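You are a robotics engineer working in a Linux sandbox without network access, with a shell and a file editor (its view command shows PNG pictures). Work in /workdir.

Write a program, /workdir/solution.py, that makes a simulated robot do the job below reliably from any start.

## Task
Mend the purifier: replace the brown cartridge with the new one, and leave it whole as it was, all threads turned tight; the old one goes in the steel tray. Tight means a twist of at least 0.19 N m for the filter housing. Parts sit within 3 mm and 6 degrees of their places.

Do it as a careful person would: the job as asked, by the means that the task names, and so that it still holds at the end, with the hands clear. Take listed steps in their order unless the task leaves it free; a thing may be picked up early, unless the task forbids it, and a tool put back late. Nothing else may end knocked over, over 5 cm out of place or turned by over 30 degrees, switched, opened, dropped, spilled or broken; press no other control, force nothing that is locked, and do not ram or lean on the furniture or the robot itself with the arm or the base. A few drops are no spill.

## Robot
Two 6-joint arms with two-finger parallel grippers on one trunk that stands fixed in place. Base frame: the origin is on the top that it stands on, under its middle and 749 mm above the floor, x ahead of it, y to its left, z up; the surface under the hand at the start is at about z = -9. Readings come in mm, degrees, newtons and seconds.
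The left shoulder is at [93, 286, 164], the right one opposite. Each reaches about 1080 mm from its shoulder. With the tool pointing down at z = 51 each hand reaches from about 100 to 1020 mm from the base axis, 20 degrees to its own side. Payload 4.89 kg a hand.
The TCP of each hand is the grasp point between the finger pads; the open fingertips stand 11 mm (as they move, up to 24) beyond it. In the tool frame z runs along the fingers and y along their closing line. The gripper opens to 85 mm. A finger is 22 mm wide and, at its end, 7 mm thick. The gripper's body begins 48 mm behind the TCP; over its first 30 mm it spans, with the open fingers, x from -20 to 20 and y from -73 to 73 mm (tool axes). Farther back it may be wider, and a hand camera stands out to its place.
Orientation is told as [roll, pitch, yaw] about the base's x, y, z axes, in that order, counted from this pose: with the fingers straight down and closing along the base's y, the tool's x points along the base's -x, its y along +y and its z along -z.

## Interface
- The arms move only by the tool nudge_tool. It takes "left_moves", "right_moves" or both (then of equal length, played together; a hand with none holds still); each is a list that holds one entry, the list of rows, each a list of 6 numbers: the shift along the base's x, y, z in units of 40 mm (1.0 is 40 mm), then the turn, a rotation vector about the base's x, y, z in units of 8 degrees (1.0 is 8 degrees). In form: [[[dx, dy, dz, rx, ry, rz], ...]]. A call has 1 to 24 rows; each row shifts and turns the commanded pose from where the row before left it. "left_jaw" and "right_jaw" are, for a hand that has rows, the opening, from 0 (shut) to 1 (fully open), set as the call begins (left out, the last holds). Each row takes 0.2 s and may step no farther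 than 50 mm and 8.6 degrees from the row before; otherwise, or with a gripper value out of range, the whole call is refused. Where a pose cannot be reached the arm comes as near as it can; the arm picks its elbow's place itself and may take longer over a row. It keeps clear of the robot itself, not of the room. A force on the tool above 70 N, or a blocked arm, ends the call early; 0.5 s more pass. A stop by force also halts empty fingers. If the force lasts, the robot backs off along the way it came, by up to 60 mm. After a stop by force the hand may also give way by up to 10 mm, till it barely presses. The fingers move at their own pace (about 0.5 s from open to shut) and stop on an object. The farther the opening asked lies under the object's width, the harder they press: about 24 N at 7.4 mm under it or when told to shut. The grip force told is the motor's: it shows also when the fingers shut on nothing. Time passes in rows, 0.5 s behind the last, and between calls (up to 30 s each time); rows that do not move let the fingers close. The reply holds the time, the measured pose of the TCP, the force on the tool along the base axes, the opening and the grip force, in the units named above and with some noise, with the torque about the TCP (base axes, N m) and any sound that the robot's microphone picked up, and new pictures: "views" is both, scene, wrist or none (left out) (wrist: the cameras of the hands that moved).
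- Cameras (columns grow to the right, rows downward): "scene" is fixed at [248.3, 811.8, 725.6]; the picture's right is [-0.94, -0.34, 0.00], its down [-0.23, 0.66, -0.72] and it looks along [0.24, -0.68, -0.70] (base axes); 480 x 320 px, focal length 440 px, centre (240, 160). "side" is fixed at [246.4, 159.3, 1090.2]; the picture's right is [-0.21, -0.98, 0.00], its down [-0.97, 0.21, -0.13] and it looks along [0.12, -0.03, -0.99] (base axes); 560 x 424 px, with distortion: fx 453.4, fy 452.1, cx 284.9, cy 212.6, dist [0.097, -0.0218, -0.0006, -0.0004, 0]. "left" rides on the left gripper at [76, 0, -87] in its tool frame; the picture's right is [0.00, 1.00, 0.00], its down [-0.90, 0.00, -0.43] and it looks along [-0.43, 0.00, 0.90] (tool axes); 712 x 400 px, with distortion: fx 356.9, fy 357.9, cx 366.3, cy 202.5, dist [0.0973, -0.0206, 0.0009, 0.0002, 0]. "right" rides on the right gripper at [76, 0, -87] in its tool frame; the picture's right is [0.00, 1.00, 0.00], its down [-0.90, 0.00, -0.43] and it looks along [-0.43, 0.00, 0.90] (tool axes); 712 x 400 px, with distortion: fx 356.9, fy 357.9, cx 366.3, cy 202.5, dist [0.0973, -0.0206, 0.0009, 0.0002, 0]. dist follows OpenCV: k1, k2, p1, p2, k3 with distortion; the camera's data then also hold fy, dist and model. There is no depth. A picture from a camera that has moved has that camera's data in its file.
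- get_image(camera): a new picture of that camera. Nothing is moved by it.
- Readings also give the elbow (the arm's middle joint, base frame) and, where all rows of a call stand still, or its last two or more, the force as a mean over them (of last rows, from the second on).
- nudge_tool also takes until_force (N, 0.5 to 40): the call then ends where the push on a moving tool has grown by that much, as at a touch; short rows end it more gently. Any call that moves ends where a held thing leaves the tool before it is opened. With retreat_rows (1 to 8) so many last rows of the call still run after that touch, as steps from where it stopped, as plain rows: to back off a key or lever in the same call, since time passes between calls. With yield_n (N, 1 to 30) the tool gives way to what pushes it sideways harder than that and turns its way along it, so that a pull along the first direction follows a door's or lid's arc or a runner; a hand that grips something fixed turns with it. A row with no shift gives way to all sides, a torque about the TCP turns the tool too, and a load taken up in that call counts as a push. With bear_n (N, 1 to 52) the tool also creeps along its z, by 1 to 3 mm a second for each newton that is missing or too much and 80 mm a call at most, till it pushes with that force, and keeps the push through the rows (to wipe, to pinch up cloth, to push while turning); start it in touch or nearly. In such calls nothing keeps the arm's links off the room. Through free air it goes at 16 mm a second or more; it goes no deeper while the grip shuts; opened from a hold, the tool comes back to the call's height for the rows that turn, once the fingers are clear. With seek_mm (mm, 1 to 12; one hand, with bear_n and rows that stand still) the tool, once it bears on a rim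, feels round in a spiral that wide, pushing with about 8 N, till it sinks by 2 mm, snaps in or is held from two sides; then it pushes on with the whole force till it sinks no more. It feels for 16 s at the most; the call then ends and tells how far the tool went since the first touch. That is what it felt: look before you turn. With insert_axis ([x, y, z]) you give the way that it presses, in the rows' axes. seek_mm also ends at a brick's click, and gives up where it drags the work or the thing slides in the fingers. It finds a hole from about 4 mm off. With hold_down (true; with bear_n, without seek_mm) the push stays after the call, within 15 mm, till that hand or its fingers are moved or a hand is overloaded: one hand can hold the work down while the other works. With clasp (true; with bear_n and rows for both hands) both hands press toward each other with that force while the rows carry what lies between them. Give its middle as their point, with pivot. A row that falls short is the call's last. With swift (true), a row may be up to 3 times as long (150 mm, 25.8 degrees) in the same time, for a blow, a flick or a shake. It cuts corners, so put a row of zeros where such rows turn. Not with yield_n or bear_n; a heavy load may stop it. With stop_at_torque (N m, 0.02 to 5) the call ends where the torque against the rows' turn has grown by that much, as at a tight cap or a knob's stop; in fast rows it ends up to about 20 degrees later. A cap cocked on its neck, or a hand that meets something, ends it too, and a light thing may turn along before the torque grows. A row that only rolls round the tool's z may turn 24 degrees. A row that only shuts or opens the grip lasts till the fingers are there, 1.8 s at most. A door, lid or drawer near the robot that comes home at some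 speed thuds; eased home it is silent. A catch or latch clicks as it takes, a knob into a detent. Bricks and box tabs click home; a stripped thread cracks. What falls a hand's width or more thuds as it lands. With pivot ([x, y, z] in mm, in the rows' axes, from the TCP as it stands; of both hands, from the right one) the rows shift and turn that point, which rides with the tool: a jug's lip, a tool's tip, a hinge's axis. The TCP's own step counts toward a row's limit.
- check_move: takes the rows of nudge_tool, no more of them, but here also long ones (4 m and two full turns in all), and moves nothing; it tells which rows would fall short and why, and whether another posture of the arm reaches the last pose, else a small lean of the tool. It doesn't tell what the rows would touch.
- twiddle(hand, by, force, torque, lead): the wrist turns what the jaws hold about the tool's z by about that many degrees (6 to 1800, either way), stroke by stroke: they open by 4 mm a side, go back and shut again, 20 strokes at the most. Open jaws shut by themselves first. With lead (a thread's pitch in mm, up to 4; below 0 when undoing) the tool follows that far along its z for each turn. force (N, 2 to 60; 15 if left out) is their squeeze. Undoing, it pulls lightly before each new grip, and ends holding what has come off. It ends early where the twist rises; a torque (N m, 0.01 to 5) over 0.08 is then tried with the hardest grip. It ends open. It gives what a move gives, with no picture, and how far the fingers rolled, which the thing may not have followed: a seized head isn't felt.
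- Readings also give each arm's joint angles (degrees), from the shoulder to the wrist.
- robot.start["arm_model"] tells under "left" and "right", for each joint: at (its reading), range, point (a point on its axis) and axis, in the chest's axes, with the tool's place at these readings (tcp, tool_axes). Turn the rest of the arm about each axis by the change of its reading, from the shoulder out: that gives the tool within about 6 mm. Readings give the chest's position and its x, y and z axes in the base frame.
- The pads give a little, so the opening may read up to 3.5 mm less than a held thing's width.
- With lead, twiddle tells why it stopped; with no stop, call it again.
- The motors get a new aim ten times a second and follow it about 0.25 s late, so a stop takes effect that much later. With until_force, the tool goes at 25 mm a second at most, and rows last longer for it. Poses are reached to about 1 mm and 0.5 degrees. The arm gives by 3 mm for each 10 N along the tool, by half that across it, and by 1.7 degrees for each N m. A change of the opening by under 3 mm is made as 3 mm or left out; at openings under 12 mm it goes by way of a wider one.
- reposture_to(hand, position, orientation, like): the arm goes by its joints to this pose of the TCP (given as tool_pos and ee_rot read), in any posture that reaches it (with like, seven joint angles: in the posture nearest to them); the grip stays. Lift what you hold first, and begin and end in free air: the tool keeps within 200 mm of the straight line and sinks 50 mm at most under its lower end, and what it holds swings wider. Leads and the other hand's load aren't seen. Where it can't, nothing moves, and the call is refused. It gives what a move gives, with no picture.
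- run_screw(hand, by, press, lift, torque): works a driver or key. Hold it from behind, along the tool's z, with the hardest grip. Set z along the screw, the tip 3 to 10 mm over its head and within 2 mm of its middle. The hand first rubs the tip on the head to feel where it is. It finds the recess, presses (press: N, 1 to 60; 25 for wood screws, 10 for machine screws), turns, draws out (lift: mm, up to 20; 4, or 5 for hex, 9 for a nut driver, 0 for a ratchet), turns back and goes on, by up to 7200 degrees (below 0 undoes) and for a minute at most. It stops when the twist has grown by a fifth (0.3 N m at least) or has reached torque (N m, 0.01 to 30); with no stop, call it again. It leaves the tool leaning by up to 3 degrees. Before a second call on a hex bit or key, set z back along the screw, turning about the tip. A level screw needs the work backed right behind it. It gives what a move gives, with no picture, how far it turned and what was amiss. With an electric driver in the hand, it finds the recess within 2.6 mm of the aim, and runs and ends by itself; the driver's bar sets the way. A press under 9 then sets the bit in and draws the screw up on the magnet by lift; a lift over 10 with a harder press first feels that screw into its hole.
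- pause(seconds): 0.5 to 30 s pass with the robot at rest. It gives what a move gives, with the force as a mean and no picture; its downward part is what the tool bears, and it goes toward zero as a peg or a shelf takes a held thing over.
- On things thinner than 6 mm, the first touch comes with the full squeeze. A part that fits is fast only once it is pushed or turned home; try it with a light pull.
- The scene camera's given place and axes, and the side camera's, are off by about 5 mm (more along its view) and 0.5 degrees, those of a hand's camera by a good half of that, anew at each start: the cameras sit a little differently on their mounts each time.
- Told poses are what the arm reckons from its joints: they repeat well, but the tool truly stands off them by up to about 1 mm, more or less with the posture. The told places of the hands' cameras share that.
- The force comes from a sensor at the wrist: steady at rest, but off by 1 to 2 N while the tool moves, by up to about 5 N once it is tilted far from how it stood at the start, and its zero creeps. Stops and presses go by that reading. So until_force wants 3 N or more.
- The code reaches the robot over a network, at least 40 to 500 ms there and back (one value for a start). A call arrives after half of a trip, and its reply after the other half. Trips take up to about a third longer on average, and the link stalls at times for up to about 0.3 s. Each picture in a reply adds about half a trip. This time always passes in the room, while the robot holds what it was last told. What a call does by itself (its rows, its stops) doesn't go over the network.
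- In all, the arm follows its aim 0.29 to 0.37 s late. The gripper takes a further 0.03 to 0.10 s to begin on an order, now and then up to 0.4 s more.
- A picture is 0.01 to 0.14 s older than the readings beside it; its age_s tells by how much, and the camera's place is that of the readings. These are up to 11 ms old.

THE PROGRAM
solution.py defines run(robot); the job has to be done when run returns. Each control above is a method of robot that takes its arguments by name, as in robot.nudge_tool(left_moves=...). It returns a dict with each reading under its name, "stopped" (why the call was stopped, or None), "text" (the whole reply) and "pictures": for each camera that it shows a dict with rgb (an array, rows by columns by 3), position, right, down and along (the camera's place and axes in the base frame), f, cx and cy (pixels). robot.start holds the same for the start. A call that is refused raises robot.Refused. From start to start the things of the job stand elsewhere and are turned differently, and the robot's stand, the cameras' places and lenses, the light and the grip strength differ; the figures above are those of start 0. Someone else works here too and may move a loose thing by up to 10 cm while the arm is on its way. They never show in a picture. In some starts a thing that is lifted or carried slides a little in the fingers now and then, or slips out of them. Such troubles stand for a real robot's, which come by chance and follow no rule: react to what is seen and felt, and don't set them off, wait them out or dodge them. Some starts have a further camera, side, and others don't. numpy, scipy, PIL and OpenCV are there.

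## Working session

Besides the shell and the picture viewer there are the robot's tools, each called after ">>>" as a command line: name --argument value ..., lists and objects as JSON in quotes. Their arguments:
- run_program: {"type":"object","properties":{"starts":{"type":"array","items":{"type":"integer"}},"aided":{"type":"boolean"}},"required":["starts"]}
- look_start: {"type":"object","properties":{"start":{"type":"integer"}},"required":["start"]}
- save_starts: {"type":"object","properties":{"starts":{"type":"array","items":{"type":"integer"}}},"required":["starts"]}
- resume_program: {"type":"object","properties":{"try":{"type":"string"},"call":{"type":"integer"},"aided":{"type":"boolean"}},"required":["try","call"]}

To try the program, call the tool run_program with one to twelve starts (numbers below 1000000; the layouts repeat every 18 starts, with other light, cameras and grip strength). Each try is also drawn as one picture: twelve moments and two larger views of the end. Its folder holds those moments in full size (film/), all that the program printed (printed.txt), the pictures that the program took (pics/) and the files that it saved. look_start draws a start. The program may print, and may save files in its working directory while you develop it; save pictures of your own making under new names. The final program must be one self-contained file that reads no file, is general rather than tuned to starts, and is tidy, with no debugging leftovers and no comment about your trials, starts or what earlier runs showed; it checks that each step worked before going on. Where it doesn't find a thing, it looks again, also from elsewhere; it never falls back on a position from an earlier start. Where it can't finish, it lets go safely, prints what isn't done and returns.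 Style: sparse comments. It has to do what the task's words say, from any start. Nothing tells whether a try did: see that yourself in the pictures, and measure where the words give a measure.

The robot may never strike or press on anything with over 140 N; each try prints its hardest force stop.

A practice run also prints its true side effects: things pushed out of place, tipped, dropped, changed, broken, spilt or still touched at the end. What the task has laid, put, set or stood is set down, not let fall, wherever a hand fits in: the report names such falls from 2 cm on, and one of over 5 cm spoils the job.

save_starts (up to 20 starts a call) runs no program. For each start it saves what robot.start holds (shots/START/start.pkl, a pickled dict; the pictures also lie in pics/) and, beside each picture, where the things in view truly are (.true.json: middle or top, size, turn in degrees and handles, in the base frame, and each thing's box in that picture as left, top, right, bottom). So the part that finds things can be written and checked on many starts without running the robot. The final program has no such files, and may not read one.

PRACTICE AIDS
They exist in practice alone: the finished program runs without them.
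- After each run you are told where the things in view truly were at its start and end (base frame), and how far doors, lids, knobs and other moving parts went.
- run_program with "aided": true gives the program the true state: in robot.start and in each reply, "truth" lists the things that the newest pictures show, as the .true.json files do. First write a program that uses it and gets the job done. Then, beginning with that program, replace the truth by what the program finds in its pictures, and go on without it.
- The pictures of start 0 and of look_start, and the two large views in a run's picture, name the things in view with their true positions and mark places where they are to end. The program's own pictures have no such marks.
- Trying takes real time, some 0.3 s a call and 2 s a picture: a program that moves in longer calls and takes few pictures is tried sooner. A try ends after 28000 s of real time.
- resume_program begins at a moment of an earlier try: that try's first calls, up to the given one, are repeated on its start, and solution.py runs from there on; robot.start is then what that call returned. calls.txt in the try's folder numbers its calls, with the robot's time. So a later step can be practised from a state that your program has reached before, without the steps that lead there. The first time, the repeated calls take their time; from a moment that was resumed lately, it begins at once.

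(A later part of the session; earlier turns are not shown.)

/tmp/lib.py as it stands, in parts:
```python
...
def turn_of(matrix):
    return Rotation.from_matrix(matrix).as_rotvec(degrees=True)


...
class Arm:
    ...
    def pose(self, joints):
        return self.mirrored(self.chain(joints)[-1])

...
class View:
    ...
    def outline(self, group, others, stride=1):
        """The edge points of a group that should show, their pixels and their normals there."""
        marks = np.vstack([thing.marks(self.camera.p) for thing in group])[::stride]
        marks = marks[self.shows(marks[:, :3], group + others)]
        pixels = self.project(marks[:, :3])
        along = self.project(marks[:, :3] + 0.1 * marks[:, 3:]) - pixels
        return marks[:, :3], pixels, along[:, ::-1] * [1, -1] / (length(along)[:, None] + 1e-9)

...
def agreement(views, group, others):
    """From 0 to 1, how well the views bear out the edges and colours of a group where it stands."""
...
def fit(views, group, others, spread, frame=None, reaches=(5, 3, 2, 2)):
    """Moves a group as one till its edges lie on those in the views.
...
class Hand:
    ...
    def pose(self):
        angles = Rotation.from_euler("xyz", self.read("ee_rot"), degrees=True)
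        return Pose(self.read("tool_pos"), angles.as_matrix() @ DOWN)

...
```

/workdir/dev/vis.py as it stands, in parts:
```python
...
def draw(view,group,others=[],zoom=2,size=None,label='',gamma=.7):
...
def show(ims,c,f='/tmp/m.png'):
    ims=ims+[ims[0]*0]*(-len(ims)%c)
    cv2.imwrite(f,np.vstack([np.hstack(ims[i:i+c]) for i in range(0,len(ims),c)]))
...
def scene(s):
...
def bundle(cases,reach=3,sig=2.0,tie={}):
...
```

```bash
cd /workdir && cat src/70_job.py
```

```text
# ---------------------------------------------------------------- the job

Piece = namedtuple("Piece", "width grip seat entry slack")
PIECES = {
    "bar": Piece(14, 36, (SPAN / 2, 0, BAR_Z), 17, 2),
    "housing": Piece(56, 112, (0, 0, HOUSING_Z), 111, 12),
    "cage": Piece(46, 79, (0, 0, CAGE_Z), 78, 2),
    "stopper": Piece(15, 29, (0, 0, STOPPER_Z), 11, 8),
    "old": Piece(38, 76, (0, 0, SOCKET_Z), 14, 2),
    "new": Piece(38, 76, (0, 0, SOCKET_Z), 14, 2),
}
SPARE = 18.0
LEAD, TIGHT = 2.5, 0.30
FEELING = [(0, 0)] + [(r * np.cos(a), r * np.sin(a)) for r, n in ((1.1, 6), (2.2, 10))
                      for a in np.linspace(0, 2 * np.pi, n, endpoint=False)]


class Job:
    def __init__(self, robot):
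        self.rig = Rig(robot)
        self.eyes = Eyes(self.rig)
        self.things, self.left, self.right = self.rig.things, self.rig.left, self.rig.right
        self.reserved = np.zeros((0, 4))

    def seat(self, name):
        return self.things["purifier"].pose * Pose(PIECES[name].seat)

    def seated(self, name, slack=15):
        off = self.seat(name).inverse() * self.things[name].pose
        return off.tilt() < 20 and length(off.p[:2]) < 6 and abs(off.p[2]) < slack

    def nested(self, name):
        """The pieces that share a place with this one, itself included."""
        middle = self.things[name].pose.p
        return [n for n in PIECES if length((self.things[n].pose.p - middle)[:2]) < 12]

    def clear(self, hand):
        if length(hand.aim.p - hand.rest.p) > 5:
            hand.go(hand.rest, OPEN)

    # picking up

    def grasp(self, hand, name, grip, watch=None):
        watched, width = self.things[watch or name], PIECES[name].width
        relative = watched.pose.inverse() * grip
        hand.go(grip.back(HOVER), width + SPARE)
        self.eyes.confirm(hand, watched.name)
        hand.move((watched.pose * relative).back(HOVER))
        if hand.touch(watched.pose * relative, 5, force=6):
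            raise Trouble(f"the fingers met something on the way to the {name}")
        self.eyes.confirm(hand, watched.name)
        hand.move(watched.pose * relative)
        self.close(hand, name)

    def close(self, hand, name):
        hand.jaw(PIECES[name].width - 14)
        self.check_grip(hand, name)

    def check_grip(self, hand, name):
        if abs(hand.opening - PIECES[name].width) > 4:
            raise Trouble(f"the {name} is not in the fingers")

    def grasp_top(self, name, hands):
        pose, piece = self.things[name].pose, PIECES[name]
        grips = [tool(pose((0, 0, piece.grip)), heading(pose.R[:, 0]) + yaw) for yaw in self.turns(name)]
        for hand in hands:
            options = Room(hand, piece.width + SPARE, self.nested(name) + ["housing"] * (name == "bar")).ranked(grips)
            if options:
                self.clear(hand.other)
                self.grasp(hand, name, options[0][1])
                return hand
        raise Trouble(f"no hand has room at the {name}")

    @staticmethod
    def turns(name):
        return range(0, 360, 180 if name == "bar" else 30)

    def lift(self, hand, name):
        riding = ["stopper"] if name == "cage" and "stopper" in self.nested(name) else []
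        height = PIECES[name].entry + 20 if self.seated(name) else 25
        hand.load = {n: hand.pose.inverse() * self.things[n].pose for n in [name] + riding}
        if hand.touch(hand.aim + height * UP, 5, force=8):
            self.check_grip(hand, name)
            raise Trouble(f"the {name} does not come free")
        self.check_grip(hand, name)

    # setting down

    def spots(self, name):
        """Free places on the table, the handiest first."""
        others = [t for n, t in self.things.items() if n not in self.nested(name)]
        grid = self.eyes.bare_table()
        gaps = np.min([Obstacles(others).gaps(np.c_[grid + z * UP, np.zeros(len(grid))]) for z in (10, 120)], 0)
        for spheres in (self.reserved, POLE):
            away = length(grid[:, None] + 100 * UP - spheres[:, :3]) - spheres[:, 3]
            gaps = np.minimum(gaps, away.min(axis=1, initial=1e3))
        for hand in (self.left, self.right):
            gaps = np.minimum(gaps, length((grid - hand.arm.root * hand.arm.mirror)[:, :2]) - 200)
        merit = np.minimum(gaps, 80) - 0.15 * length(grid - self.things["purifier"].pose.p)
        chosen = []
        for i in np.argsort(-merit):
            if gaps[i] > 55 and all(length(grid[i] - spot) > 45 for spot in chosen):
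                chosen.append(grid[i])
                grips = [tool(grid[i] + PIECES[name].grip * UP, yaw) for yaw in (0, 90, 180, 270)]
                if Room(self.left, PIECES[name].width + SPARE, self.nested(name)).ranked(grips):
                    yield grid[i]

    def parking(self, hand, name, offset, origin, attitude=Pose()):
        room = Room(hand, PIECES[name].width + SPARE, self.nested(name), {name: offset})
        for spot in islice(self.spots(name), 25):
            goals = [level(spot, yaw) * attitude * offset.inverse() for yaw in range(0, 360, 30)]
            for merit, goal in room.ranked(goals)[:3]:
                if merit > 8 and room.route(origin, goal + 50 * UP):
                    return goal * offset
        return None

    def set_down(self, hand, name, place):
        hand.go(place * hand.load[name].inverse() + 50 * UP)
        self.check_grip(hand, name)
        self.eyes.held(hand, name)
        goal = place * hand.load[name].inverse()
        hand.move(goal + 50 * UP)
        if hand.touch(goal + 6 * UP, 5) or not hand.touch(goal + -12 * UP, 1):
            raise Trouble(f"the {name} did not meet the ground where it should")
        self.release(hand, name)

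    def release(self, hand, name):
        hand.load = {}
        hand.jaw(PIECES[name].width + SPARE)
        hand.move(hand.aim.back(HOVER), 20)

    def park(self, hand, name):
        place = self.parking(hand, name, hand.load[name], hand.aim)
        if place is None:
            raise Trouble(f"there is no free place for the {name}")
        self.set_down(hand, name, place)

    def stand_up(self, name):
        thing, width = self.things[name], PIECES[name].width
        height = {"housing": CAP_HEIGHT, "cage": CAGE_HEIGHT}.get(name, CARTRIDGE_HEIGHT)
        poses = [thing.pose]
        if name in ("old", "new"):
            poses.append(thing.pose * Pose((0, 0, height), turn([180, 0, 0])))
        rooms = {hand: Room(hand, width + SPARE, self.nested(name)) for hand in (self.left, self.right)}
        options = []
        for pose, lean, side, swing in product(poses, (45, 30, 15), (0, 1), (0, -15, 15)):
            point, axis = pose((0, 0, 0.65 * height)), pose.R[:, 2]
            grip = tool(point, heading(axis) + 180 * side, lean * (1 - 2 * side))
            grip = Pose(point, turn(axis * swing) @ grip.R).back(finger_reach(width) - 9)
            for hand in (self.left, self.right):
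                for merit, _ in rooms[hand].ranked([grip]):
                    options.append((merit + lean / 10 - abs(swing) + 10 * (hand is self.left), hand, grip, pose))
        for _, hand, grip, pose in sorted(options, key=lambda option: -option[0]):
            place = rooms[hand].route(hand.aim, grip.back(HOVER)) and self.parking(hand, name, grip.inverse() * pose, grip + 25 * UP)
            if place:
                thing.pose = pose
                self.clear(hand.other)
                self.grasp(hand, name, grip)
                self.lift(hand, name)
                return self.set_down(hand, name, place)
        raise Trouble(f"no hand can stand the {name} up")

    def fetch(self, name, hands):
        self.eyes.find(name)
        if self.things[name].pose.tilt() > 20:
            self.stand_up(name)
            self.eyes.find(name)
        if self.things[name].pose.tilt() > 20:
            raise Trouble(f"the {name} does not stand")
        hand = self.grasp_top(name, hands)
        self.lift(hand, name)
        return hand

    def insert(self, name):
        """Brings a piece to its seat and keeps hold of it."""
        hand, piece = self.fetch(name, (self.left, self.right)), PIECES[name]
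        goals = [self.seat(name) * level((0, 0, 0), yaw) * hand.load[name].inverse() for yaw in self.turns(name)]
        room = Room(hand, piece.width + SPARE, PIECES)
        options = (room.ranked(goals[:1]) if name in ("bar", "cage") else []) or room.ranked(goals)
        if not options:
            raise Trouble(f"there is no room to put the {name} in")
        twist = self.seat(name).inverse() * options[0][1] * hand.load[name]
        hand.go(options[0][1] + (piece.entry + 20) * UP)
        height = piece.entry
        for shift in FEELING:
            self.check_grip(hand, name)
            self.eyes.held(hand, name)
            self.eyes.confirm(hand, "purifier")
            goal = self.seat(name) * twist * hand.load[name].inverse() + np.r_[shift, 0]
            hand.move(Pose(np.r_[goal.p[:2], hand.aim.p[2]], goal.R))
            hand.touch(goal + -5 * UP, 2)
            height = hand.pose.p[2] - goal.p[2]
            print("insert", name, shift, round(height, 1), hand.read("wrist_force"))
            self.check_grip(hand, name)
            if height < piece.slack:
                return hand
            hand.move(hand.aim + 5 * UP)
        raise Trouble(f"the {name} does not go onto its seat")

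    # the thread

    def swing(self, hand, way):
        """How far the upright tool can roll, anticlockwise for a way of 1."""
        gap, angle = Room(hand, PIECES["housing"].width + 12, PIECES).gap, 0
        while way * hand.joints[5] + angle < 155 and gap(Pose(hand.aim.p, turn(way * (angle + 10) * UP) @ hand.aim.R)) > 1:
            angle += 10
        return way * angle

    def regrip(self, hand, way):
        hand.jaw(PIECES["housing"].width + 12)
        hand.roll(self.swing(hand, -way))
        self.close(hand, "housing")

    def unscrew(self, hand):
        for _ in range(10):
            self.regrip(hand, 1)
            angle = self.swing(hand, 1)
            if not hand.roll(angle, rise=LEAD * angle / 360, stop_at_torque=1.2):
                raise Trouble("the housing does not turn")
            print("unscrew", angle, hand.pose.p, *hand.feel())
            low = hand.aim
            if not hand.touch(low + 5 * UP, 0.6):
                self.things["housing"].pose += 12 * UP
                return
            hand.move(low)
        raise Trouble("the housing does not come off its thread")

    def tighten(self, hand):
        for _ in range(10):
            angle = self.swing(hand, -1)
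            free = hand.roll(angle, 10, rise=LEAD * angle / 360, stop_at_torque=0.12)
            print("tighten", angle, free, hand.pose.p, hand.joints[5], *hand.feel())
            if not free:
                for _ in range(15):
                    hand.roll(-3)
                    force, torque = hand.feel()
                    print("  ", hand.pose.p, hand.joints[5], force, torque)
                    if torque[2] > TIGHT:
                        return
            self.regrip(hand, -1)
        raise Trouble("the housing does not get tight")

    # the steps

    def side_hold(self):
        """Poses for one hand to hold the cage from the side while the other draws the stopper."""
        cage, best = self.things["cage"].pose, (0, None, None, None)
        for hand in (self.left, self.right):
            holds = [tool(cage((0, 0, 55)), yaw, -55).back(4) for yaw in range(0, 360, 10)]
            for merit, hold in Room(hand, 46 + SPARE, ["bar"] + self.nested("cage")).ranked(holds):
                gap = Room(hand.other, 15 + SPARE, PIECES, other=hand.body(hold, 46)).gap
                for yaw in (180, 150, 210):
                    pull = tool(cage((0, 0, CAGE_HEIGHT + PIECES["stopper"].grip)), heading(hold.R[:, 2]) + yaw)
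                    if min(gap(pull), gap(pull.back(HOVER))) > 6 and merit > best[0]:
                        best = (merit, hand, hold, pull)
        if best[1] is None:
            raise Trouble("there is no room to hold the cage")
        return best[1:]

    def prepare(self):
        self.eyes.survey()
        hand, hold, _ = self.side_hold()
        self.reserved = np.vstack([placed(hold.back(d), hand_beads(OPEN)) for d in (0, HOVER)] + [hand.arm.links(hand.arm.joints(hold.back(d)))[1] for d in (0, HOVER)])

    def take_off(self, name):
        self.eyes.find(name)
        if self.seated(name):
            hand = self.grasp_top(name, (self.left, self.right))
            if name == "housing":
                self.unscrew(hand)
            self.lift(hand, name)
            self.park(hand, name)

    def loosen_stopper(self):
        holder, hold, pull = self.side_hold()
        puller = holder.other
        self.clear(puller)
        self.grasp(holder, "cage", hold)
        self.grasp(puller, "stopper", pull)
        low = puller.aim
        puller.move(low + 22 * UP, 2)
        print("pulled", puller.feel(), holder.read("wrist_force"))
        self.check_grip(puller, "stopper")
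        puller.touch(low + 7.5 * UP, 1, force=3)
        print("rested", puller.pose.p - low.p)
        self.things["stopper"].pose += 6 * UP
        self.release(puller, "stopper")
        self.clear(puller)
        self.release(holder, "cage")
        self.reserved = np.zeros((0, 4))

    def tray_places(self, hand, offset):
        room, found = Room(hand, PIECES["old"].width + SPARE, ["old", "tray"]), []
        for x, y in product((0, -32, 32), (0, -22, 22)):
            goals = [level(self.things["tray"].pose((x, y, 4)), yaw) * offset.inverse() for yaw in self.turns("old")]
            found += [(merit - np.hypot(x, y) / 6, goal * offset) for merit, goal in room.ranked(goals)]
        return [place for merit, place in sorted(found, key=lambda pair: -pair[0]) if merit > 6]

    def discard(self):
        self.eyes.find("tray")
        offset = tool(PIECES["old"].grip * UP).inverse()
        hand = self.fetch("old", [hand for hand in (self.left, self.right) if self.tray_places(hand, offset)])
        self.set_down(hand, "old", self.tray_places(hand, hand.load["old"])[0])

    def put_on(self, name):
        self.release(self.insert(name), name)

    def press_stopper(self):
        knob = self.seat("stopper")((0, 0, 13 + finger_reach(0)))
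        hand = self.left
        home = Room(hand, 0, PIECES).ranked([tool(knob, yaw) for yaw in self.turns("stopper")])[0][1]
        hand.go(home + 30 * UP)
        hand.jaw(0)
        hand.move(home + 12 * UP)
        hand.touch(home + -8 * UP, 0.6, force=4)
        print("first touch", hand.pose.p - home.p, hand.feel())
        hand.touch(home + -12 * UP, 1, force=30)
        print("pressed", hand.pose.p - home.p, hand.feel())
        hand.move(home + 50 * UP)

    def close_housing(self):
        hand = self.insert("housing")
        hand.load = {}
        self.tighten(hand)
        self.things["housing"].pose = self.seat("housing")
        self.release(hand, "housing")

    def steps(self):
        return [("find the things", self.prepare),
                ("take the locking bar off", lambda: self.take_off("bar")),
                ("unscrew the housing", lambda: self.take_off("housing")),
                ("draw the stopper", self.loosen_stopper),
                ("take the cage off", lambda: self.take_off("cage")),
                ("put the brown cartridge in the tray", self.discard),
                ("put the new cartridge in", lambda: self.put_on("new")),
                ("put the cage back", lambda: self.put_on("cage")),
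                ("press the stopper home", self.press_stopper),
                ("screw the housing tight", self.close_housing),
                ("put the locking bar back", lambda: self.put_on("bar")),
                ("take the hands away", lambda: [self.clear(hand) for hand in (self.left, self.right)])]


def run(robot):
    job = Job(robot)
    for what, step in job.steps():
        print("STEP", what, job.rig.reply["clock"])
        step()
```

```bash
cd /workdir && cat dev/offline.py dev/vis.py dev/t_p.py dev/truth_eyes.py dev/t_fake.py
```

```text
import pickle,glob,sys,numpy as np
def load(parts='10 20 30 50'):
    src=''.join(open(glob.glob(f'/workdir/src/{p}_*')[0]).read() for p in parts.split())
    open('/tmp/lib.py','w').write(src); sys.path.insert(0,'/tmp')
def data(s): return pickle.load(open(glob.glob(f'/workdir/runs/0*_start{s}/data.pkl')[0],'rb'))
from offline import *; load('10 20 30 40 50')
from lib import *
import json
np.set_printoptions(precision=2,suppress=True,linewidth=220)
NOB=np.zeros((0,4))
CAM=Pose((76,0,-87),np.c_[[0,1,0],[-0.9031,0,-0.4293],[-0.4293,0,0.9031]])
def tcp(rep,h): return Pose(rep[h+'_tool_pos'],Rotation.from_euler('xyz',rep[h+'_ee_rot'],degrees=True).as_matrix()@DOWN)
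def body(d,rep):
    return np.vstack([b for h in ('left','right') for b in (*Arm(h,d['start']).links(np.delete(rep[h+'_joint angles'],2)),placed(tcp(rep,h),hand_beads(rep[h+'_opening'])))])
def picture(f):
    j=json.load(open(f.replace('.png','')+'.json')); j['rgb']=cv2.imread(f.replace('.png','')+'.png')[...,::-1]; return j
def draw(view,group,others=[],zoom=2,size=None,label='',gamma=.7):
    pts,px,n=view.outline(group,others)
    im=(255*(np.clip(view.rgb[...,::-1],0,255)/255)**gamma).astype(np.uint8)
    if len(px)==0: px=view.middle[None]; n=np.array([[1.,0]])
    c=(px.min(0)+px.max(0))/2
    if size: zoom=min(size[0]/(np.ptp(px[:,0])+24),size[1]/(np.ptp(px[:,1])+24),6)
    else: size=tuple((view.size*zoom).astype(int)); c=view.size/2
    M=np.array([[zoom,0,size[0]/2-zoom*c[0]],[0,zoom,size[1]/2-zoom*c[1]]])
    im=cv2.warpAffine(im,M,size,flags=cv2.INTER_CUBIC)
    off,cl=view.edges(px,n,3)
    for p,o,w in zip(px@M[:,:2].T+M[:,2],off,cl):
        cv2.circle(im,tuple((p*16).astype(int)),20,(0,255,0) if w>.5 and abs(o)<1 else (0,255,255) if w>.5 else (0,0,255),-1,cv2.LINE_AA,4)
    cv2.putText(im,label,(3,14),0,.45,(255,255,0),1,cv2.LINE_AA)
    return im
def show(ims,c,f='/tmp/m.png'):
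    ims=ims+[ims[0]*0]*(-len(ims)%c)
    cv2.imwrite(f,np.vstack([np.hstack(ims[i:i+c]) for i in range(0,len(ims),c)]))
TOLD={'left':Pose((76.3,-.55,-87.3),turn([0,-.06,-.02])@CAM.R),'right':Pose((76.7,.05,-86.2),turn([0,-.06,-.02])@CAM.R)}
def mount_of(pics,h):
    vs=[]
    for p in pics:
        v=View(p,Pose(),NOB); v.camera=Pose(TOLD[h].p,Rotation.from_matrix(TOLD[h].R).as_matrix()); vs.append(v)
    C=vs[0].camera; best=[]
    for dz in (-5,0,5):
        F=Thing('fingers',Pose(-C.p/length(C.p)*dz))
        F.pose+=slide(vs,[F],[],8,.5)[1]
        fit(vs,[F],[],(4,4,4,.05,.05,.2),C,(7,5,3,2,2)); best.append((agreement(vs,[F],[]),dz,F))
    F=max(best)[2]
    return C.inverse()*F.pose.inverse()*C,vs,F
def scene(s):
    d=data(s); T=d['truth']; z=T['purifier base']['foot_top_z'][0]
    yaw=T['purifier base']['yaw']; R=turn(yaw*UP)
    o=np.mean([np.array(T[n]['centre'])-R[:,0]*x for n,x in (('purifier base',75),('brown cartridge',0),('carbon block',95),('locking bar',47.5))],0)
    P=level([*o[:2],z],yaw); th={}
    th['purifier']=Thing('purifier',P); th['housing']=Thing('housing',P+HOUSING_Z*UP); th['bar']=Thing('bar',P*Pose((47.5,0,BAR_Z))); th['old']=Thing('old',P+SOCKET_Z*UP)
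    l=T['purifier leaflet']; th['leaflet']=Thing('leaflet',level(l['centre'][:2]+[z],l['yaw'])*Pose((0,-95,0),turn([62.5,0,0])))
    for k,n in (('stand','peg stand'),('tray','steel tray')): th[k]=Thing(k,level(T[n]['centre'][:2]+[z],T[n]['yaw']))
    n=T['new cartridge']; th['new']=Thing('new',level(n['centre'],n['yaw'])*Pose(R=turn([n['tilt'],0,0]))*Pose((0,0,-41.5)))
    M={h:mount_of([v['pic'] for v in d['views'] if v['hand']==h][:3],h)[0] for h in ('left','right')}
    vs=[]
    for v in d['views']:
        w=View(v['pic'],M[v['hand']],body(d,v['reply'])); w.tag=v['tag']; w.h=v['hand']; w.tcp=tcp(v['reply'],v['hand']); vs.append(w)
    return d,th,vs
def bundle(cases,reach=3,sig=2.0,tie={}):
    "cases: (views, group, others, spread, frame); prints the radial / vertical change wanted for every edge"
    import scipy.sparse as sp, scipy.sparse.linalg as sl
    cols={}; R=[];C=[];V=[];b=[];w=[];pri={};keys=[]
    def col(k,s): pri[k]=s; return cols.setdefault(k,len(cols))
    for ci,(views,group,others,spread,frame) in enumerate(cases):
        frame=frame or Pose(group[0].centre)
        for view in views:
            for th in group:
                eye=th.pose.inverse()(view.camera.p)
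                for pi,part in enumerate(th.parts):
                    for kind,m in zip([k for k in 'lh' if k in part.edges]+['s','s'],part.marks(eye)):
                        P=th.pose(m[:,:3]); ok=view.shows(P,group+others)
                        if not ok.any(): continue
                        m=m[ok];P=P[ok]; px=view.project(P); t=view.project(P+.1*m[:,3:]@th.pose.R.T)-px; n=t[:,::-1]*[1,-1]/length(t)[:,None]
                        off,cl=view.edges(px,n,reach); d=lambda mv:((view.project(P+.1*mv)-px)*n).sum(1)*10
                        rel=(m[:,:3]-part.centre)*[1,1,0]; core=np.clip(rel,-(part.half-part.corner),part.half-part.corner)*[1,1,0]; out=rel-core; out/=length(out)[:,None]+1e-9
                        name=tie.get((th.name,pi),(th.name,pi))
                        ent=[]
                        if part.corner==part.half[0]: ent.append((col((*name,'r'),sig),d(out@th.pose.R.T)))
                        else: ent+=[(col((*name,a),sig),d((out*e)@th.pose.R.T)) for a,e in zip('xy',np.eye(3))]
                        if abs(part.centre[:2]).max()>0 and th.name in('fingers','bar'): ent.append((col((*name,'at'),sig),d(th.pose.R@np.sign(part.centre*[1,1,0]))))
                        if th.name=='purifier' and pi==0: ent+=[(col((*name,'at'+a),sig),d(th.pose.R@e)) for a,e in zip('xy',np.eye(3))]
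                        if kind!='s': ent.append((col((*name,kind),sig),d(th.pose.R[:,2])))
                        for k,mv in enumerate([*frame.R.T,*(np.cross(np.radians(a),P-frame.p) for a in frame.R.T)]): ent.append((col((ci,k),spread[k]),d(mv)))
                        i=np.arange(len(off))+len(b); b+=list(off); w+=list(cl); keys+=[(*name,kind)]*len(off)
                        for c,v in ent: R.append(i);C.append(i*0+c);V.append(v)
    A=sp.csr_matrix((np.concatenate(V),(np.concatenate(R),np.concatenate(C)))); b=np.array(b); w=np.array(w); x=np.zeros(A.shape[1]); P=sp.diags([1/pri[k]**2 for k in cols])
    for s in (3,2,1.5,1,.8,.8):
        W=sp.diags(w/(1+((b-A@x)/s)**2)**2/4); x=sl.spsolve((A.T@W@A+P).tocsc(),A.T@W@b)
    r=b-A@x; out={}
    for k,c in cols.items():
        if isinstance(k[0],str): out.setdefault(k[:2],[]).append('%s %+.2f'%(k[2],x[c]))
    ka=np.array([str(k) for k in keys])
    for k in sorted(out):
        print(k,' '.join(out[k]),' | hits',' '.join('%s %.2f(%d)'%(e,(w*(abs(r)<1))[ka==str((*k,e))].mean(),(ka==str((*k,e))).sum()) for e in 'lhs' if (ka==str((*k,e))).any()))
from vis import *
cases=[];ims=[];A=[];B=[];Z=[];other=[]
for s in range(18,36):
    d,th,vs=scene(s); g=[th[k] for k in ('purifier','housing','bar')]; P0=[t.pose for t in g]
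    cal=[v for v in vs if v.tag=='cal']
    for v in cal:
        for t,p in zip(g,P0): t.pose=p
        fit([v],g,[th['old']],(5,5,.01,.01,.01,3)); e=g[2].pose.p-P0[2].p; Z.append(np.r_[s,v.tcp.R.T@e,e])
    for t,p in zip(g,P0): t.pose=p
    use=cal+vs[1:3]
    fit(use,g,[th['old']],(5,5,5,.05,.05,3)); B.append(g[2].pose.p-P0[2].p); print(s,B[-1],round(agreement(use,g,[th['old']]),2))
    if s%2==0:
        cases.append((use,g,[th['old']],(.5,.5,.3,.05,.05,1),None))
        if s<22: ims+=[draw(v,g,[th['old']],size=(800,500)) for v in cal[:2]]
Z=np.array(Z); print('tool-frame error',Z[:,1:3].mean(0),Z[:,1:3].std(0)); print(np.mean(B,0),np.std(B,0))
bundle(cases,tie={**{('purifier',4+i):('housing',i) for i in range(5)},('bar',3):('bar',2)})
show(ims,2)

import sys
class Eyes:
    NAMES=dict(purifier='purifier base',bar='locking bar',housing='filter housing',cage='guard cage',stopper='bore stopper',old='brown cartridge',new='new cartridge',stand='peg stand',tray='steel tray')
    MID=dict(bar=16,housing=66.5,cage=40.5,stopper=1,old=41.5,new=41.5,stand=13,tray=20)
    def __init__(s,rig):
        s.rig=rig; s.T=[]; s.all={}
        if not getattr(rig.robot,'fake',0): sys.stdout=open('log.txt','w',buffering=1)
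        s.note(rig.robot.start)
    def note(s,r):
        s.T=r.get('truth',[])
        for t in s.T: s.all[t['name']]=t
    def shot(s,hand): s.note(s.rig.robot.get_image(camera=hand.name))
    def pose(s,name,t):
        if name=='purifier': return level(t['centre'][:2]+[s.rig.table],t['yaw'])*Pose((-75,0,0))
        if t['tilt']>45: return level(t['centre'],t['yaw'])*Pose(R=turn([90,0,0]))*Pose((0,0,-s.MID[name]))
        return level(t['centre'],t['yaw'])*Pose((0,0,-s.MID[name]))
    def survey(s):
        rig=s.rig; L,R=rig.left,rig.right
        for h in (L,R): h.move(h.aim+(400-h.aim.p[2])*UP)
        R.go(tool((380,-300,400),0,20)); s.shot(R)
        L.go(tool((400,400,400),0,25)); s.shot(L)
        L.go(tool((380,130,400),0,20)); s.shot(L)
        T=s.all; z=rig.table=T['purifier base']['foot_top_z'][0]; th=rig.things
        P=level(T['brown cartridge']['centre'][:2]+[z],T['purifier base']['yaw']); th['purifier']=Thing('purifier',P)
        for n,p in PIECES.items(): th[n]=Thing(n,P*Pose(p.seat))
        if 'peg stand' not in T:
            L.go(tool((330,400,400),0,30)); s.shot(L)
        for n in ('new','stand','tray'):
            if s.NAMES[n] in T: th[n]=Thing(n,s.pose(n,T[s.NAMES[n]]))
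        l=T['purifier leaflet']; th['leaflet']=Thing('leaflet',level(l['centre'][:2]+[z],l['yaw'])*Pose((0,-95,0),turn([-27.5,0,0])))
    def bare_table(s):
        return np.array([(x,y,s.rig.table) for x in range(140,561,20) for y in range(-300,601,20)],float)
    def confirm(s,hand,name):
        s.shot(hand); th=s.rig.things[name]
        c=[t for t in s.T if t['name']==s.NAMES[name]]
        if not c: print('   unseen',name); return
        mid=th.pose((0,0,s.MID.get(name,0)))
        t=min(c,key=lambda t:length(t['centre']-mid)); print('   seen',name,t['centre'],t['yaw'],t['tilt'],mid.round(1))
        if name=='purifier': return
        d=(t['centre']-mid)*[1,1,0]
        if length(d)>1.2:
            if length(d)>12: print('   MOVED')
            th.pose=th.pose+d
    def find(s,name): pass
    def held(s,hand,name):
        s.shot(hand); th=s.rig.things[name]; mid=th.pose((0,0,s.MID[name]))
        c=[t for t in s.T if t['name']==s.NAMES[name]]
        if c:
            t=min(c,key=lambda t:length(t['centre']-mid)); print('   held',name,(t['centre']-mid).round(1),t['yaw'],t['tilt'])
import sys,glob,time,io,contextlib
from offline import *
src=''.join(open(f).read() for f in sorted(glob.glob('/workdir/src/[1235]0_*'))+['truth_eyes.py','/workdir/src/70_job.py'])
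open('/tmp/lib2.py','w').write(src); sys.path.insert(0,'/tmp')
from lib2 import *
class Fake:
    fake=1
    def __init__(s,d):
        s.start=dict(d['start']); s.r=dict(s.start); s.T=list(d['truth'].values()); s.arms={h:Arm(h,s.start) for h in('left','right')}; s.n=0
    def get_image(s,camera): s.n+=1; return dict(truth=s.T if s.n<4 else [])
    def pause(s,seconds): return s.r
    def nudge_tool(s,**k):
        r=dict(s.r); r['stopped']=None
        for h in s.arms:
            if h+'_moves' not in k: continue
            P=Pose(r[h+'_tool_pos'],Rotation.from_euler('xyz',r[h+'_ee_rot'],degrees=True).as_matrix()@DOWN)
            q0=np.delete(r[h+'_joint angles'],2)
            for row in k[h+'_moves'][0]:
                assert length(row[:3])<=1.25
                P=Pose(P.p+np.array(row[:3])*40,turn(np.array(row[3:])*8)@P.R); r['clock']+=.2
                q=s.arms[h].joints(P); assert q is not None and np.abs(q-q0).max()<40,(q,q0); q0=q
            r[h+'_tool_pos']=P.p; r[h+'_ee_rot']=Rotation.from_matrix(P.R@DOWN).as_euler('xyz',degrees=True); r[h+'_joint angles']=np.insert(q,2,0)
            if h+'_jaw' in k: r[h+'_opening']=k[h+'_jaw']*85
        r['clock']+=.8; s.r=r; return r
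def touch(self,goal,step,force=4):
    f=sys._getframe(1).f_code.co_name
    if f=='set_down' and step<2: self.move(goal+12*UP); return True
    if f=='insert': goal=goal+5*UP
    self.move(goal); return False
Hand.touch=touch
Job.close=lambda s,h,n: h.jaw(PIECES[n].width)
def tighten(s,h): print('SW',s.swing(h,1)-s.swing(h,-1))
Job.tighten=tighten
old=Job.set_down
def sd(s,h,n,p): print('PARK',h.name[0],n,p.p[:2].round()); old(s,h,n,p)
Job.set_down=sd
for st in map(int,sys.argv[1:]) if sys.argv[1:] else range(18,36):
    t=time.time(); f=Fake(data(st)); o=io.StringIO(); res='ok'
    with contextlib.redirect_stdout(o):
        try: run(f)
        except Trouble as e: res=str(e)
    L=o.getvalue().split('\n')
    print(st-18,res,[l for l in L if l.startswith('STEP')][-1][:30] if res!='ok' else '',round(f.r['clock']),round(time.time()-t,1),' '.join(l.replace('PARK','') for l in L if l.startswith(('PARK','SW'))))
```

```bash
cd /workdir && cat dev/mont.py dev/collect.py && ls runs/016_start0/pics | head -80 | tr '\n' ' ' && python3 - <<'E'
import cv2,glob,numpy as np
fs=sorted(glob.glob('/workdir/runs/016_start0/pics/*.png'))
print(len(fs))
ims=[]
for f in fs:
    if 'left' in f or 'right' in f:
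        im=cv2.resize(cv2.imread(f),(356,200),interpolation=cv2.INTER_AREA); cv2.putText(im,f.split('/')[-1][:-4],(3,14),0,.5,(0,0,255),1); ims.append(im)
ims=ims[:40]
ims+= [ims[0]*0]*(-len(ims)%5)
cv2.imwrite('/tmp/m.png',np.vstack([np.hstack(ims[i:i+5]) for i in range(0,len(ims),5)]))
E
```

```text
import sys, cv2, numpy as np, argparse
a=argparse.ArgumentParser(); a.add_argument('files',nargs='+'); a.add_argument('-c',type=int,default=2); a.add_argument('-s',type=float,default=1); a.add_argument('-r',action='store_true'); a.add_argument('-o',default='/tmp/m.png'); a.add_argument('--crop',type=int,nargs=4)
a=a.parse_args()
ims=[]
for f in a.files:
    im=cv2.imread(f)
    if a.crop: im=im[a.crop[1]:a.crop[3],a.crop[0]:a.crop[2]]
    if a.r: im=im[::-1,::-1]
    im=cv2.resize(im,None,fx=a.s,fy=a.s,interpolation=cv2.INTER_CUBIC if a.s>1 else cv2.INTER_AREA)
    p=f.split('/')
    cv2.putText(im,(p[-3]+' ' if len(p)>2 else '')+p[-1],(4,14),0,0.45,(0,255,255),1)
    ims.append(im)
H=max(i.shape[0] for i in ims);W=max(i.shape[1] for i in ims)
n=-(-len(ims)//a.c)
o=np.zeros((H*n,W*a.c,3),np.uint8)
for k,i in enumerate(ims): o[k//a.c*H:k//a.c*H+i.shape[0],k%a.c*W:k%a.c*W+i.shape[1]]=i
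cv2.imwrite(a.o,o)

import pickle, sys, glob, json
def run(robot):
    sys.stdout=open('log.txt','w',buffering=1)
    rig=Rig(robot); L,R=rig.left,rig.right
    T={}; data=[]
    def note(r):
        for t in r.get('truth',[]): T[t['name']]=t
    note(robot.start)
    def shot(h,tag):
        r=robot.get_image(camera=h.name); note(r)
        data.append(dict(tag=tag,hand=h.name,pic=r['pictures'][h.name],reply={k:v for k,v in rig.reply.items() if k!='pictures'}))
        print(tag,(h.pose.p-h.aim.p).round(1),turn_of(h.pose.R@h.aim.R.T).round(1),h.joints)
    for h in (L,R): h.move(h.aim+(400-h.aim.p[2])*UP)
    R.go(tool((380,-300,400),0,20)); shot(R,'survey')
    L.go(tool((380,130,400),0,20)); shot(L,'survey')
    L.go(tool((400,400,400),0,25)); shot(L,'survey')
    L.go(tool((560,400,400),0,20)); shot(L,'survey')
    b=T['brown cartridge']; pb=T['purifier base']; z=pb['foot_top_z'][0]; rig.table=z
    P=level(b['centre'][:2]+[z],pb['yaw'])
    th=rig.things
    th['purifier']=Thing('purifier',P); th['housing']=Thing('housing',P+HOUSING_Z*UP); th['bar']=Thing('bar',P*Pose((47.5,0,BAR_Z)))
    l=T['purifier leaflet']; th['leaflet']=Thing('leaflet',level(l['centre'][:2]+[z],l['yaw'])*Pose((0,-95,0),turn([-27.5,0,0])))
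    c=P((47.5,0,0))
    L.go(tool(c+[0,0,250],pb['yaw']+90,15)); shot(L,'cal')
    for q in (-120,0,120):
        g=tool(c+[0,0,235]); g=tool(g.p,q-L.arm.joints(g)[5])
        try: L.go(g); shot(L,'cal')
        except Trouble as e: print(e)
    n=T['new cartridge']['centre']
    for yaw in (0,90):
        try: L.go(tool((n[0],n[1],z+200),yaw)); shot(L,'new')
        except Trouble as e: print(e)
    n=T['scrap']['top']
    for yaw in (0,-90,-160):
        try: R.go(tool((n[0],n[1],z+230),yaw)); shot(R,'tray'); break
        except Trouble as e: print(e)
    pickle.dump(dict(views=data,truth=T,start={k:v for k,v in robot.start.items() if k!='pictures'}),open('data.pkl','wb'))
000_left.json 000_left.png 000_right.json 000_right.png 000_scene.json 000_scene.png 000_side.json 000_side.png 004_right.json 004_right.png 007_left.json 007_left.png 009_left.json 009_left.png 013_left.json 013_left.png 016_left.json 016_left.png 024_left.json 024_left.png 034_left.json 034_left.png 038_left.json 038_left.png 082_left.json 082_left.png 091_left.json 091_left.png 094_left.json 094_left.png 100_right.json 100_right.png 103_right.json 103_right.png 119_left.json 119_left.png 123_left.json 123_left.png 128_left.json 128_left.png 136_left.json 136_left.png 140_left.json 140_left.png 146_left.json 146_left.png 154_left.json 154_left.png 157_left.json 157_left.png 162_left.json 162_left.png 163_left.json 163_left.png 170_left.json 170_left.png 174_left.json 174_left.png 179_left.json 179_left.png 180_left.json 180_left.png 198_left.json 198_left.png 201_left.json 201_left.png 207_left.json 207_left.png 208_left.json 208_left.png 245_left.json 245_left.png 248_left.json 248_left.png 254_left.json 254_left.png 255_left.json 255_left.png 260_left.json 260_left.png 45
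```

View /tmp/m.png

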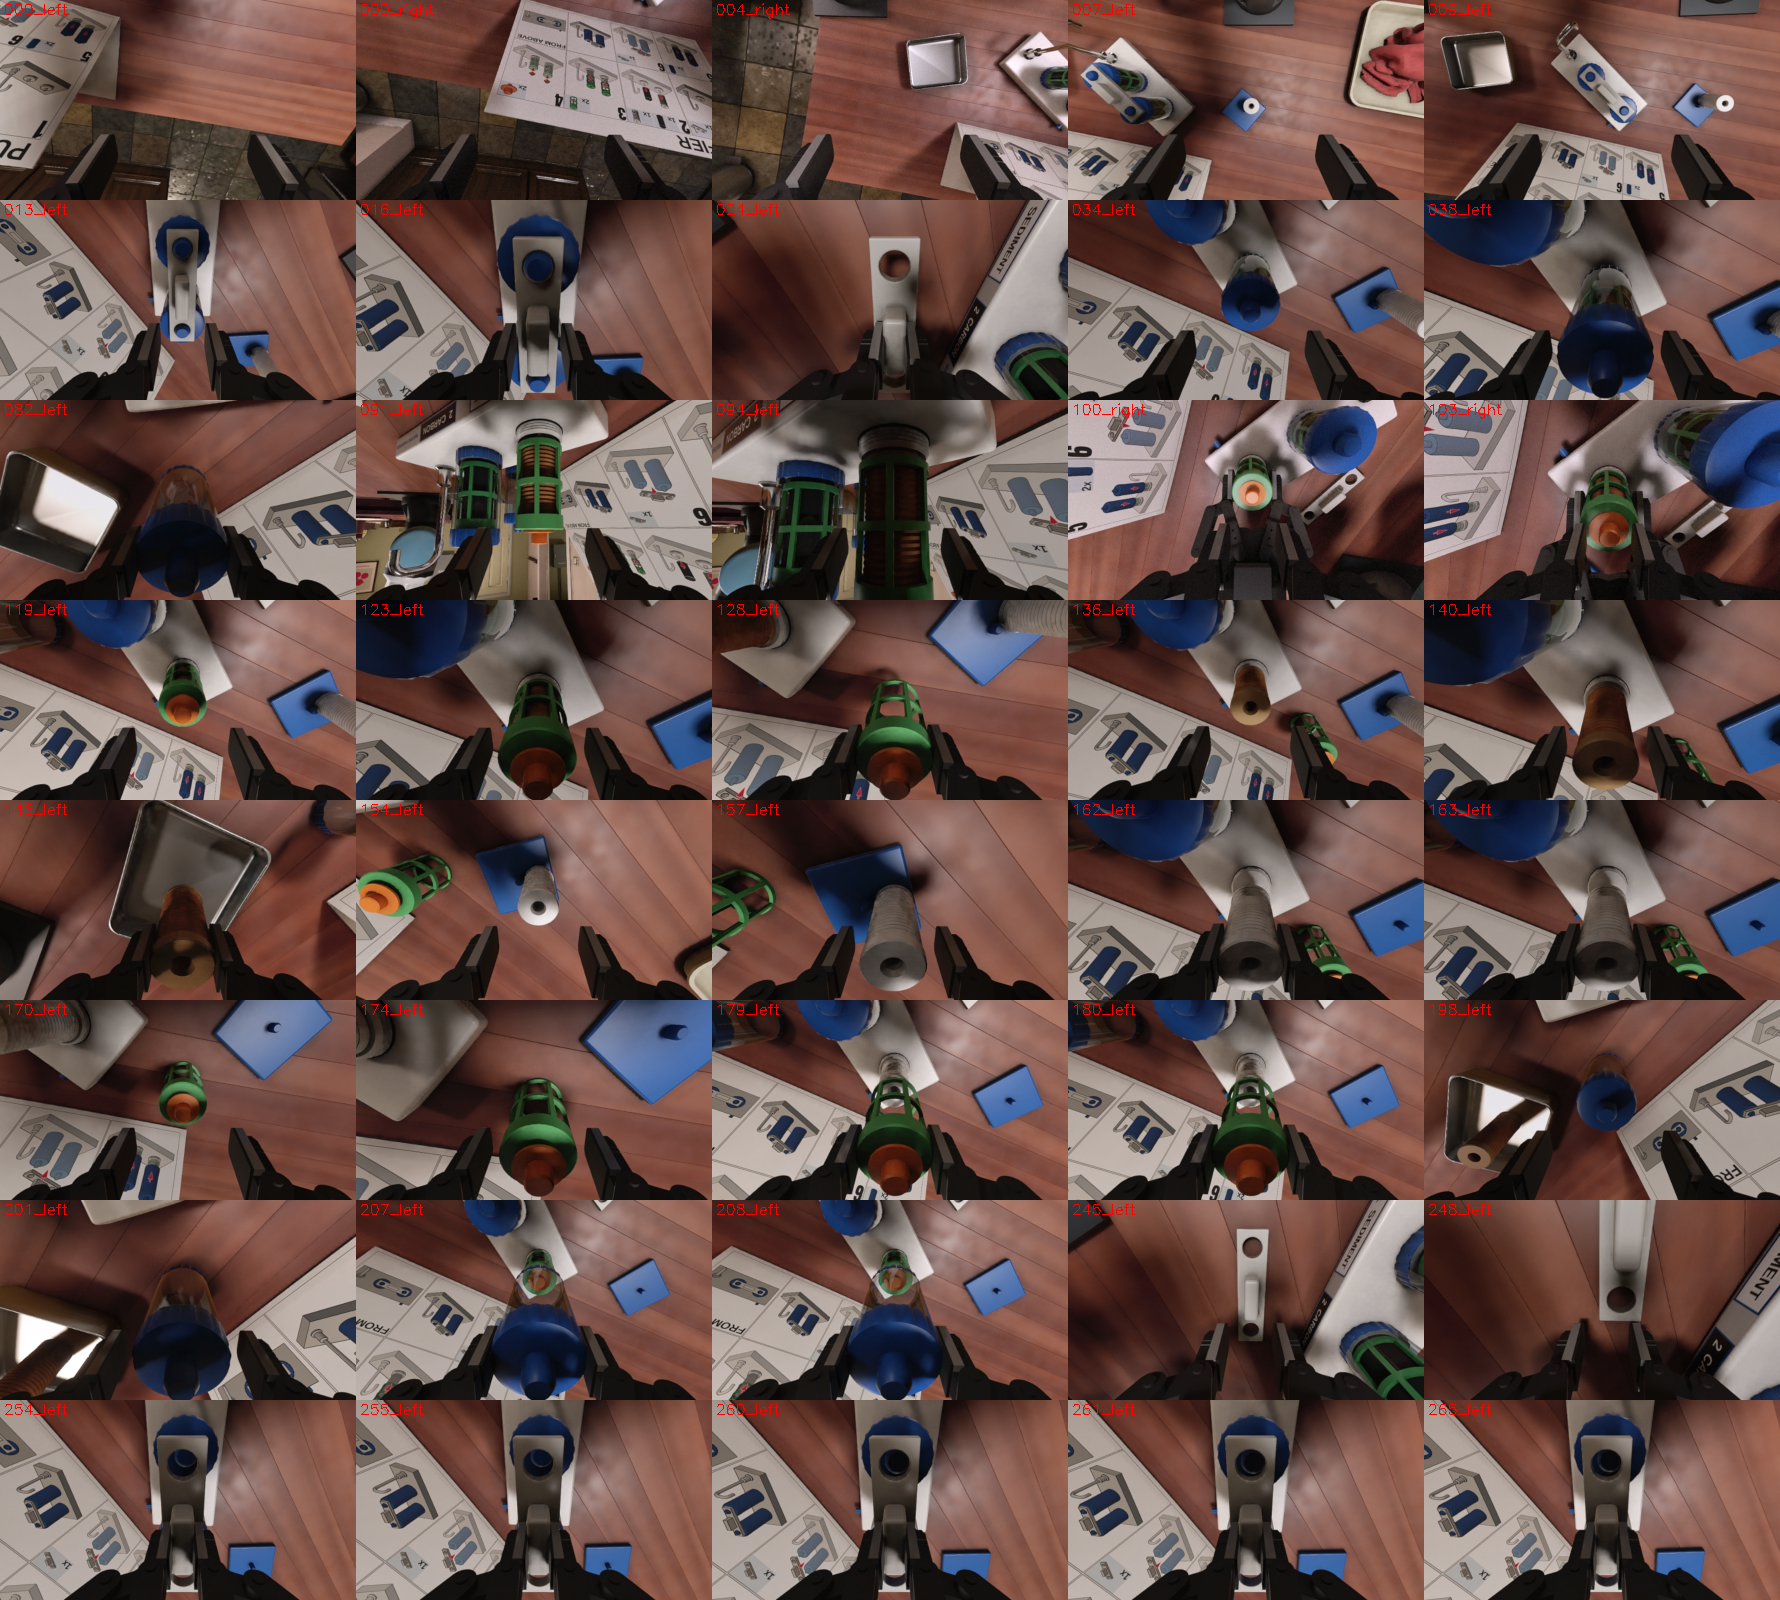

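```bash
cd /workdir/dev && cat > t_o.py <<'E'
from vis import *
import sys
cases=[];ims=[]
E={k:[] for k in ('stand','tray','new','leaflet')}
for s in range(18,36):
    d,th,vs=scene(s)
    for k,tags in (('stand',('survey','new')),('tray',('survey','tray')),('new',('new',)),('leaflet',('survey',))):
        use=[v for v in vs if v.tag in tags]; g=[th[k]]; o=[t for n,t in th.items() if n!=k]; p0=th[k].pose; c0=th[k].centre
        fit(use,g,o,(5,5,.5,.05,.05,3),reaches=(7,5,3,2,2)); E[k].append(np.r_[p0.R.T@(th[k].centre-c0),turn_of(th[k].pose.R@p0.R.T)[2],agreement(use,g,o)])
        cases.append((use,g,o,(2,2,.3,.05,.05,1),None))
        if s in (18,20,23,27):
            v=max(use,key=lambda v:len(v.outline(g,o)[0])+(v.tag!='survey')*50); ims.append(draw(v,g,o,size=(440,330),label=str(s)))
for k in E: a=np.array(E[k]); print(k,a.mean(0),a.std(0),a[:,4])
bundle(cases)
show(ims,4)
E
time python3 t_o.py
```

```text
stand [ 0.51 -0.7  -0.14  0.05  0.7 ] [1.39 1.32 0.18 0.36 0.08] [0.83 0.67 0.74 0.57 0.7  0.78 0.76 0.71 0.76 0.52 0.7  0.64 0.69 0.61 0.74 0.57 0.8  0.76]
tray [-0.   -0.93 -0.27 -0.18  0.73] [0.79 0.83 0.16 0.34 0.08] [0.55 0.76 0.66 0.78 0.78 0.84 0.84 0.67 0.77 0.62 0.78 0.82 0.71 0.81 0.76 0.7  0.72 0.63]
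new [ 0.05 -0.23 -0.06  0.06  0.65] [0.9  0.43 0.53 0.28 0.31] [0.84 0.8  0.86 0.67 0.   0.9  0.66 0.   0.77 0.83 0.85 0.67 0.84 0.91 0.64 0.61 0.91 0.  ]
leaflet [ 0.36 -0.83  1.65 -0.1   0.65] [1.58 0.52 0.98 0.5  0.12] [0.81 0.75 0.7  0.57 0.55 0.61 0.71 0.6  0.77 0.42 0.77 0.63 0.56 0.82 0.45 0.52 0.77 0.59]
('leaflet', 0) x +0.05 y -0.95 h +0.95  | hits h 0.64(3311)
('new', 0) r -0.19 l -1.04 h -1.24  | hits l 0.67(875) h 0.70(1287) s 0.74(1980)
('new', 1) r +0.11 h -0.86 l -0.73  | hits l 0.82(108) h 0.86(414)
('stand', 0) x -0.37 y -0.40 l +2.37 h -0.89  | hits l 0.62(3514) h 0.72(7459)
('tray', 0) x -0.23 y -0.29 h -0.64  | hits h 0.72(5572)
real	0m10.988s
user	0m9.577s
sys	0m1.622s
```

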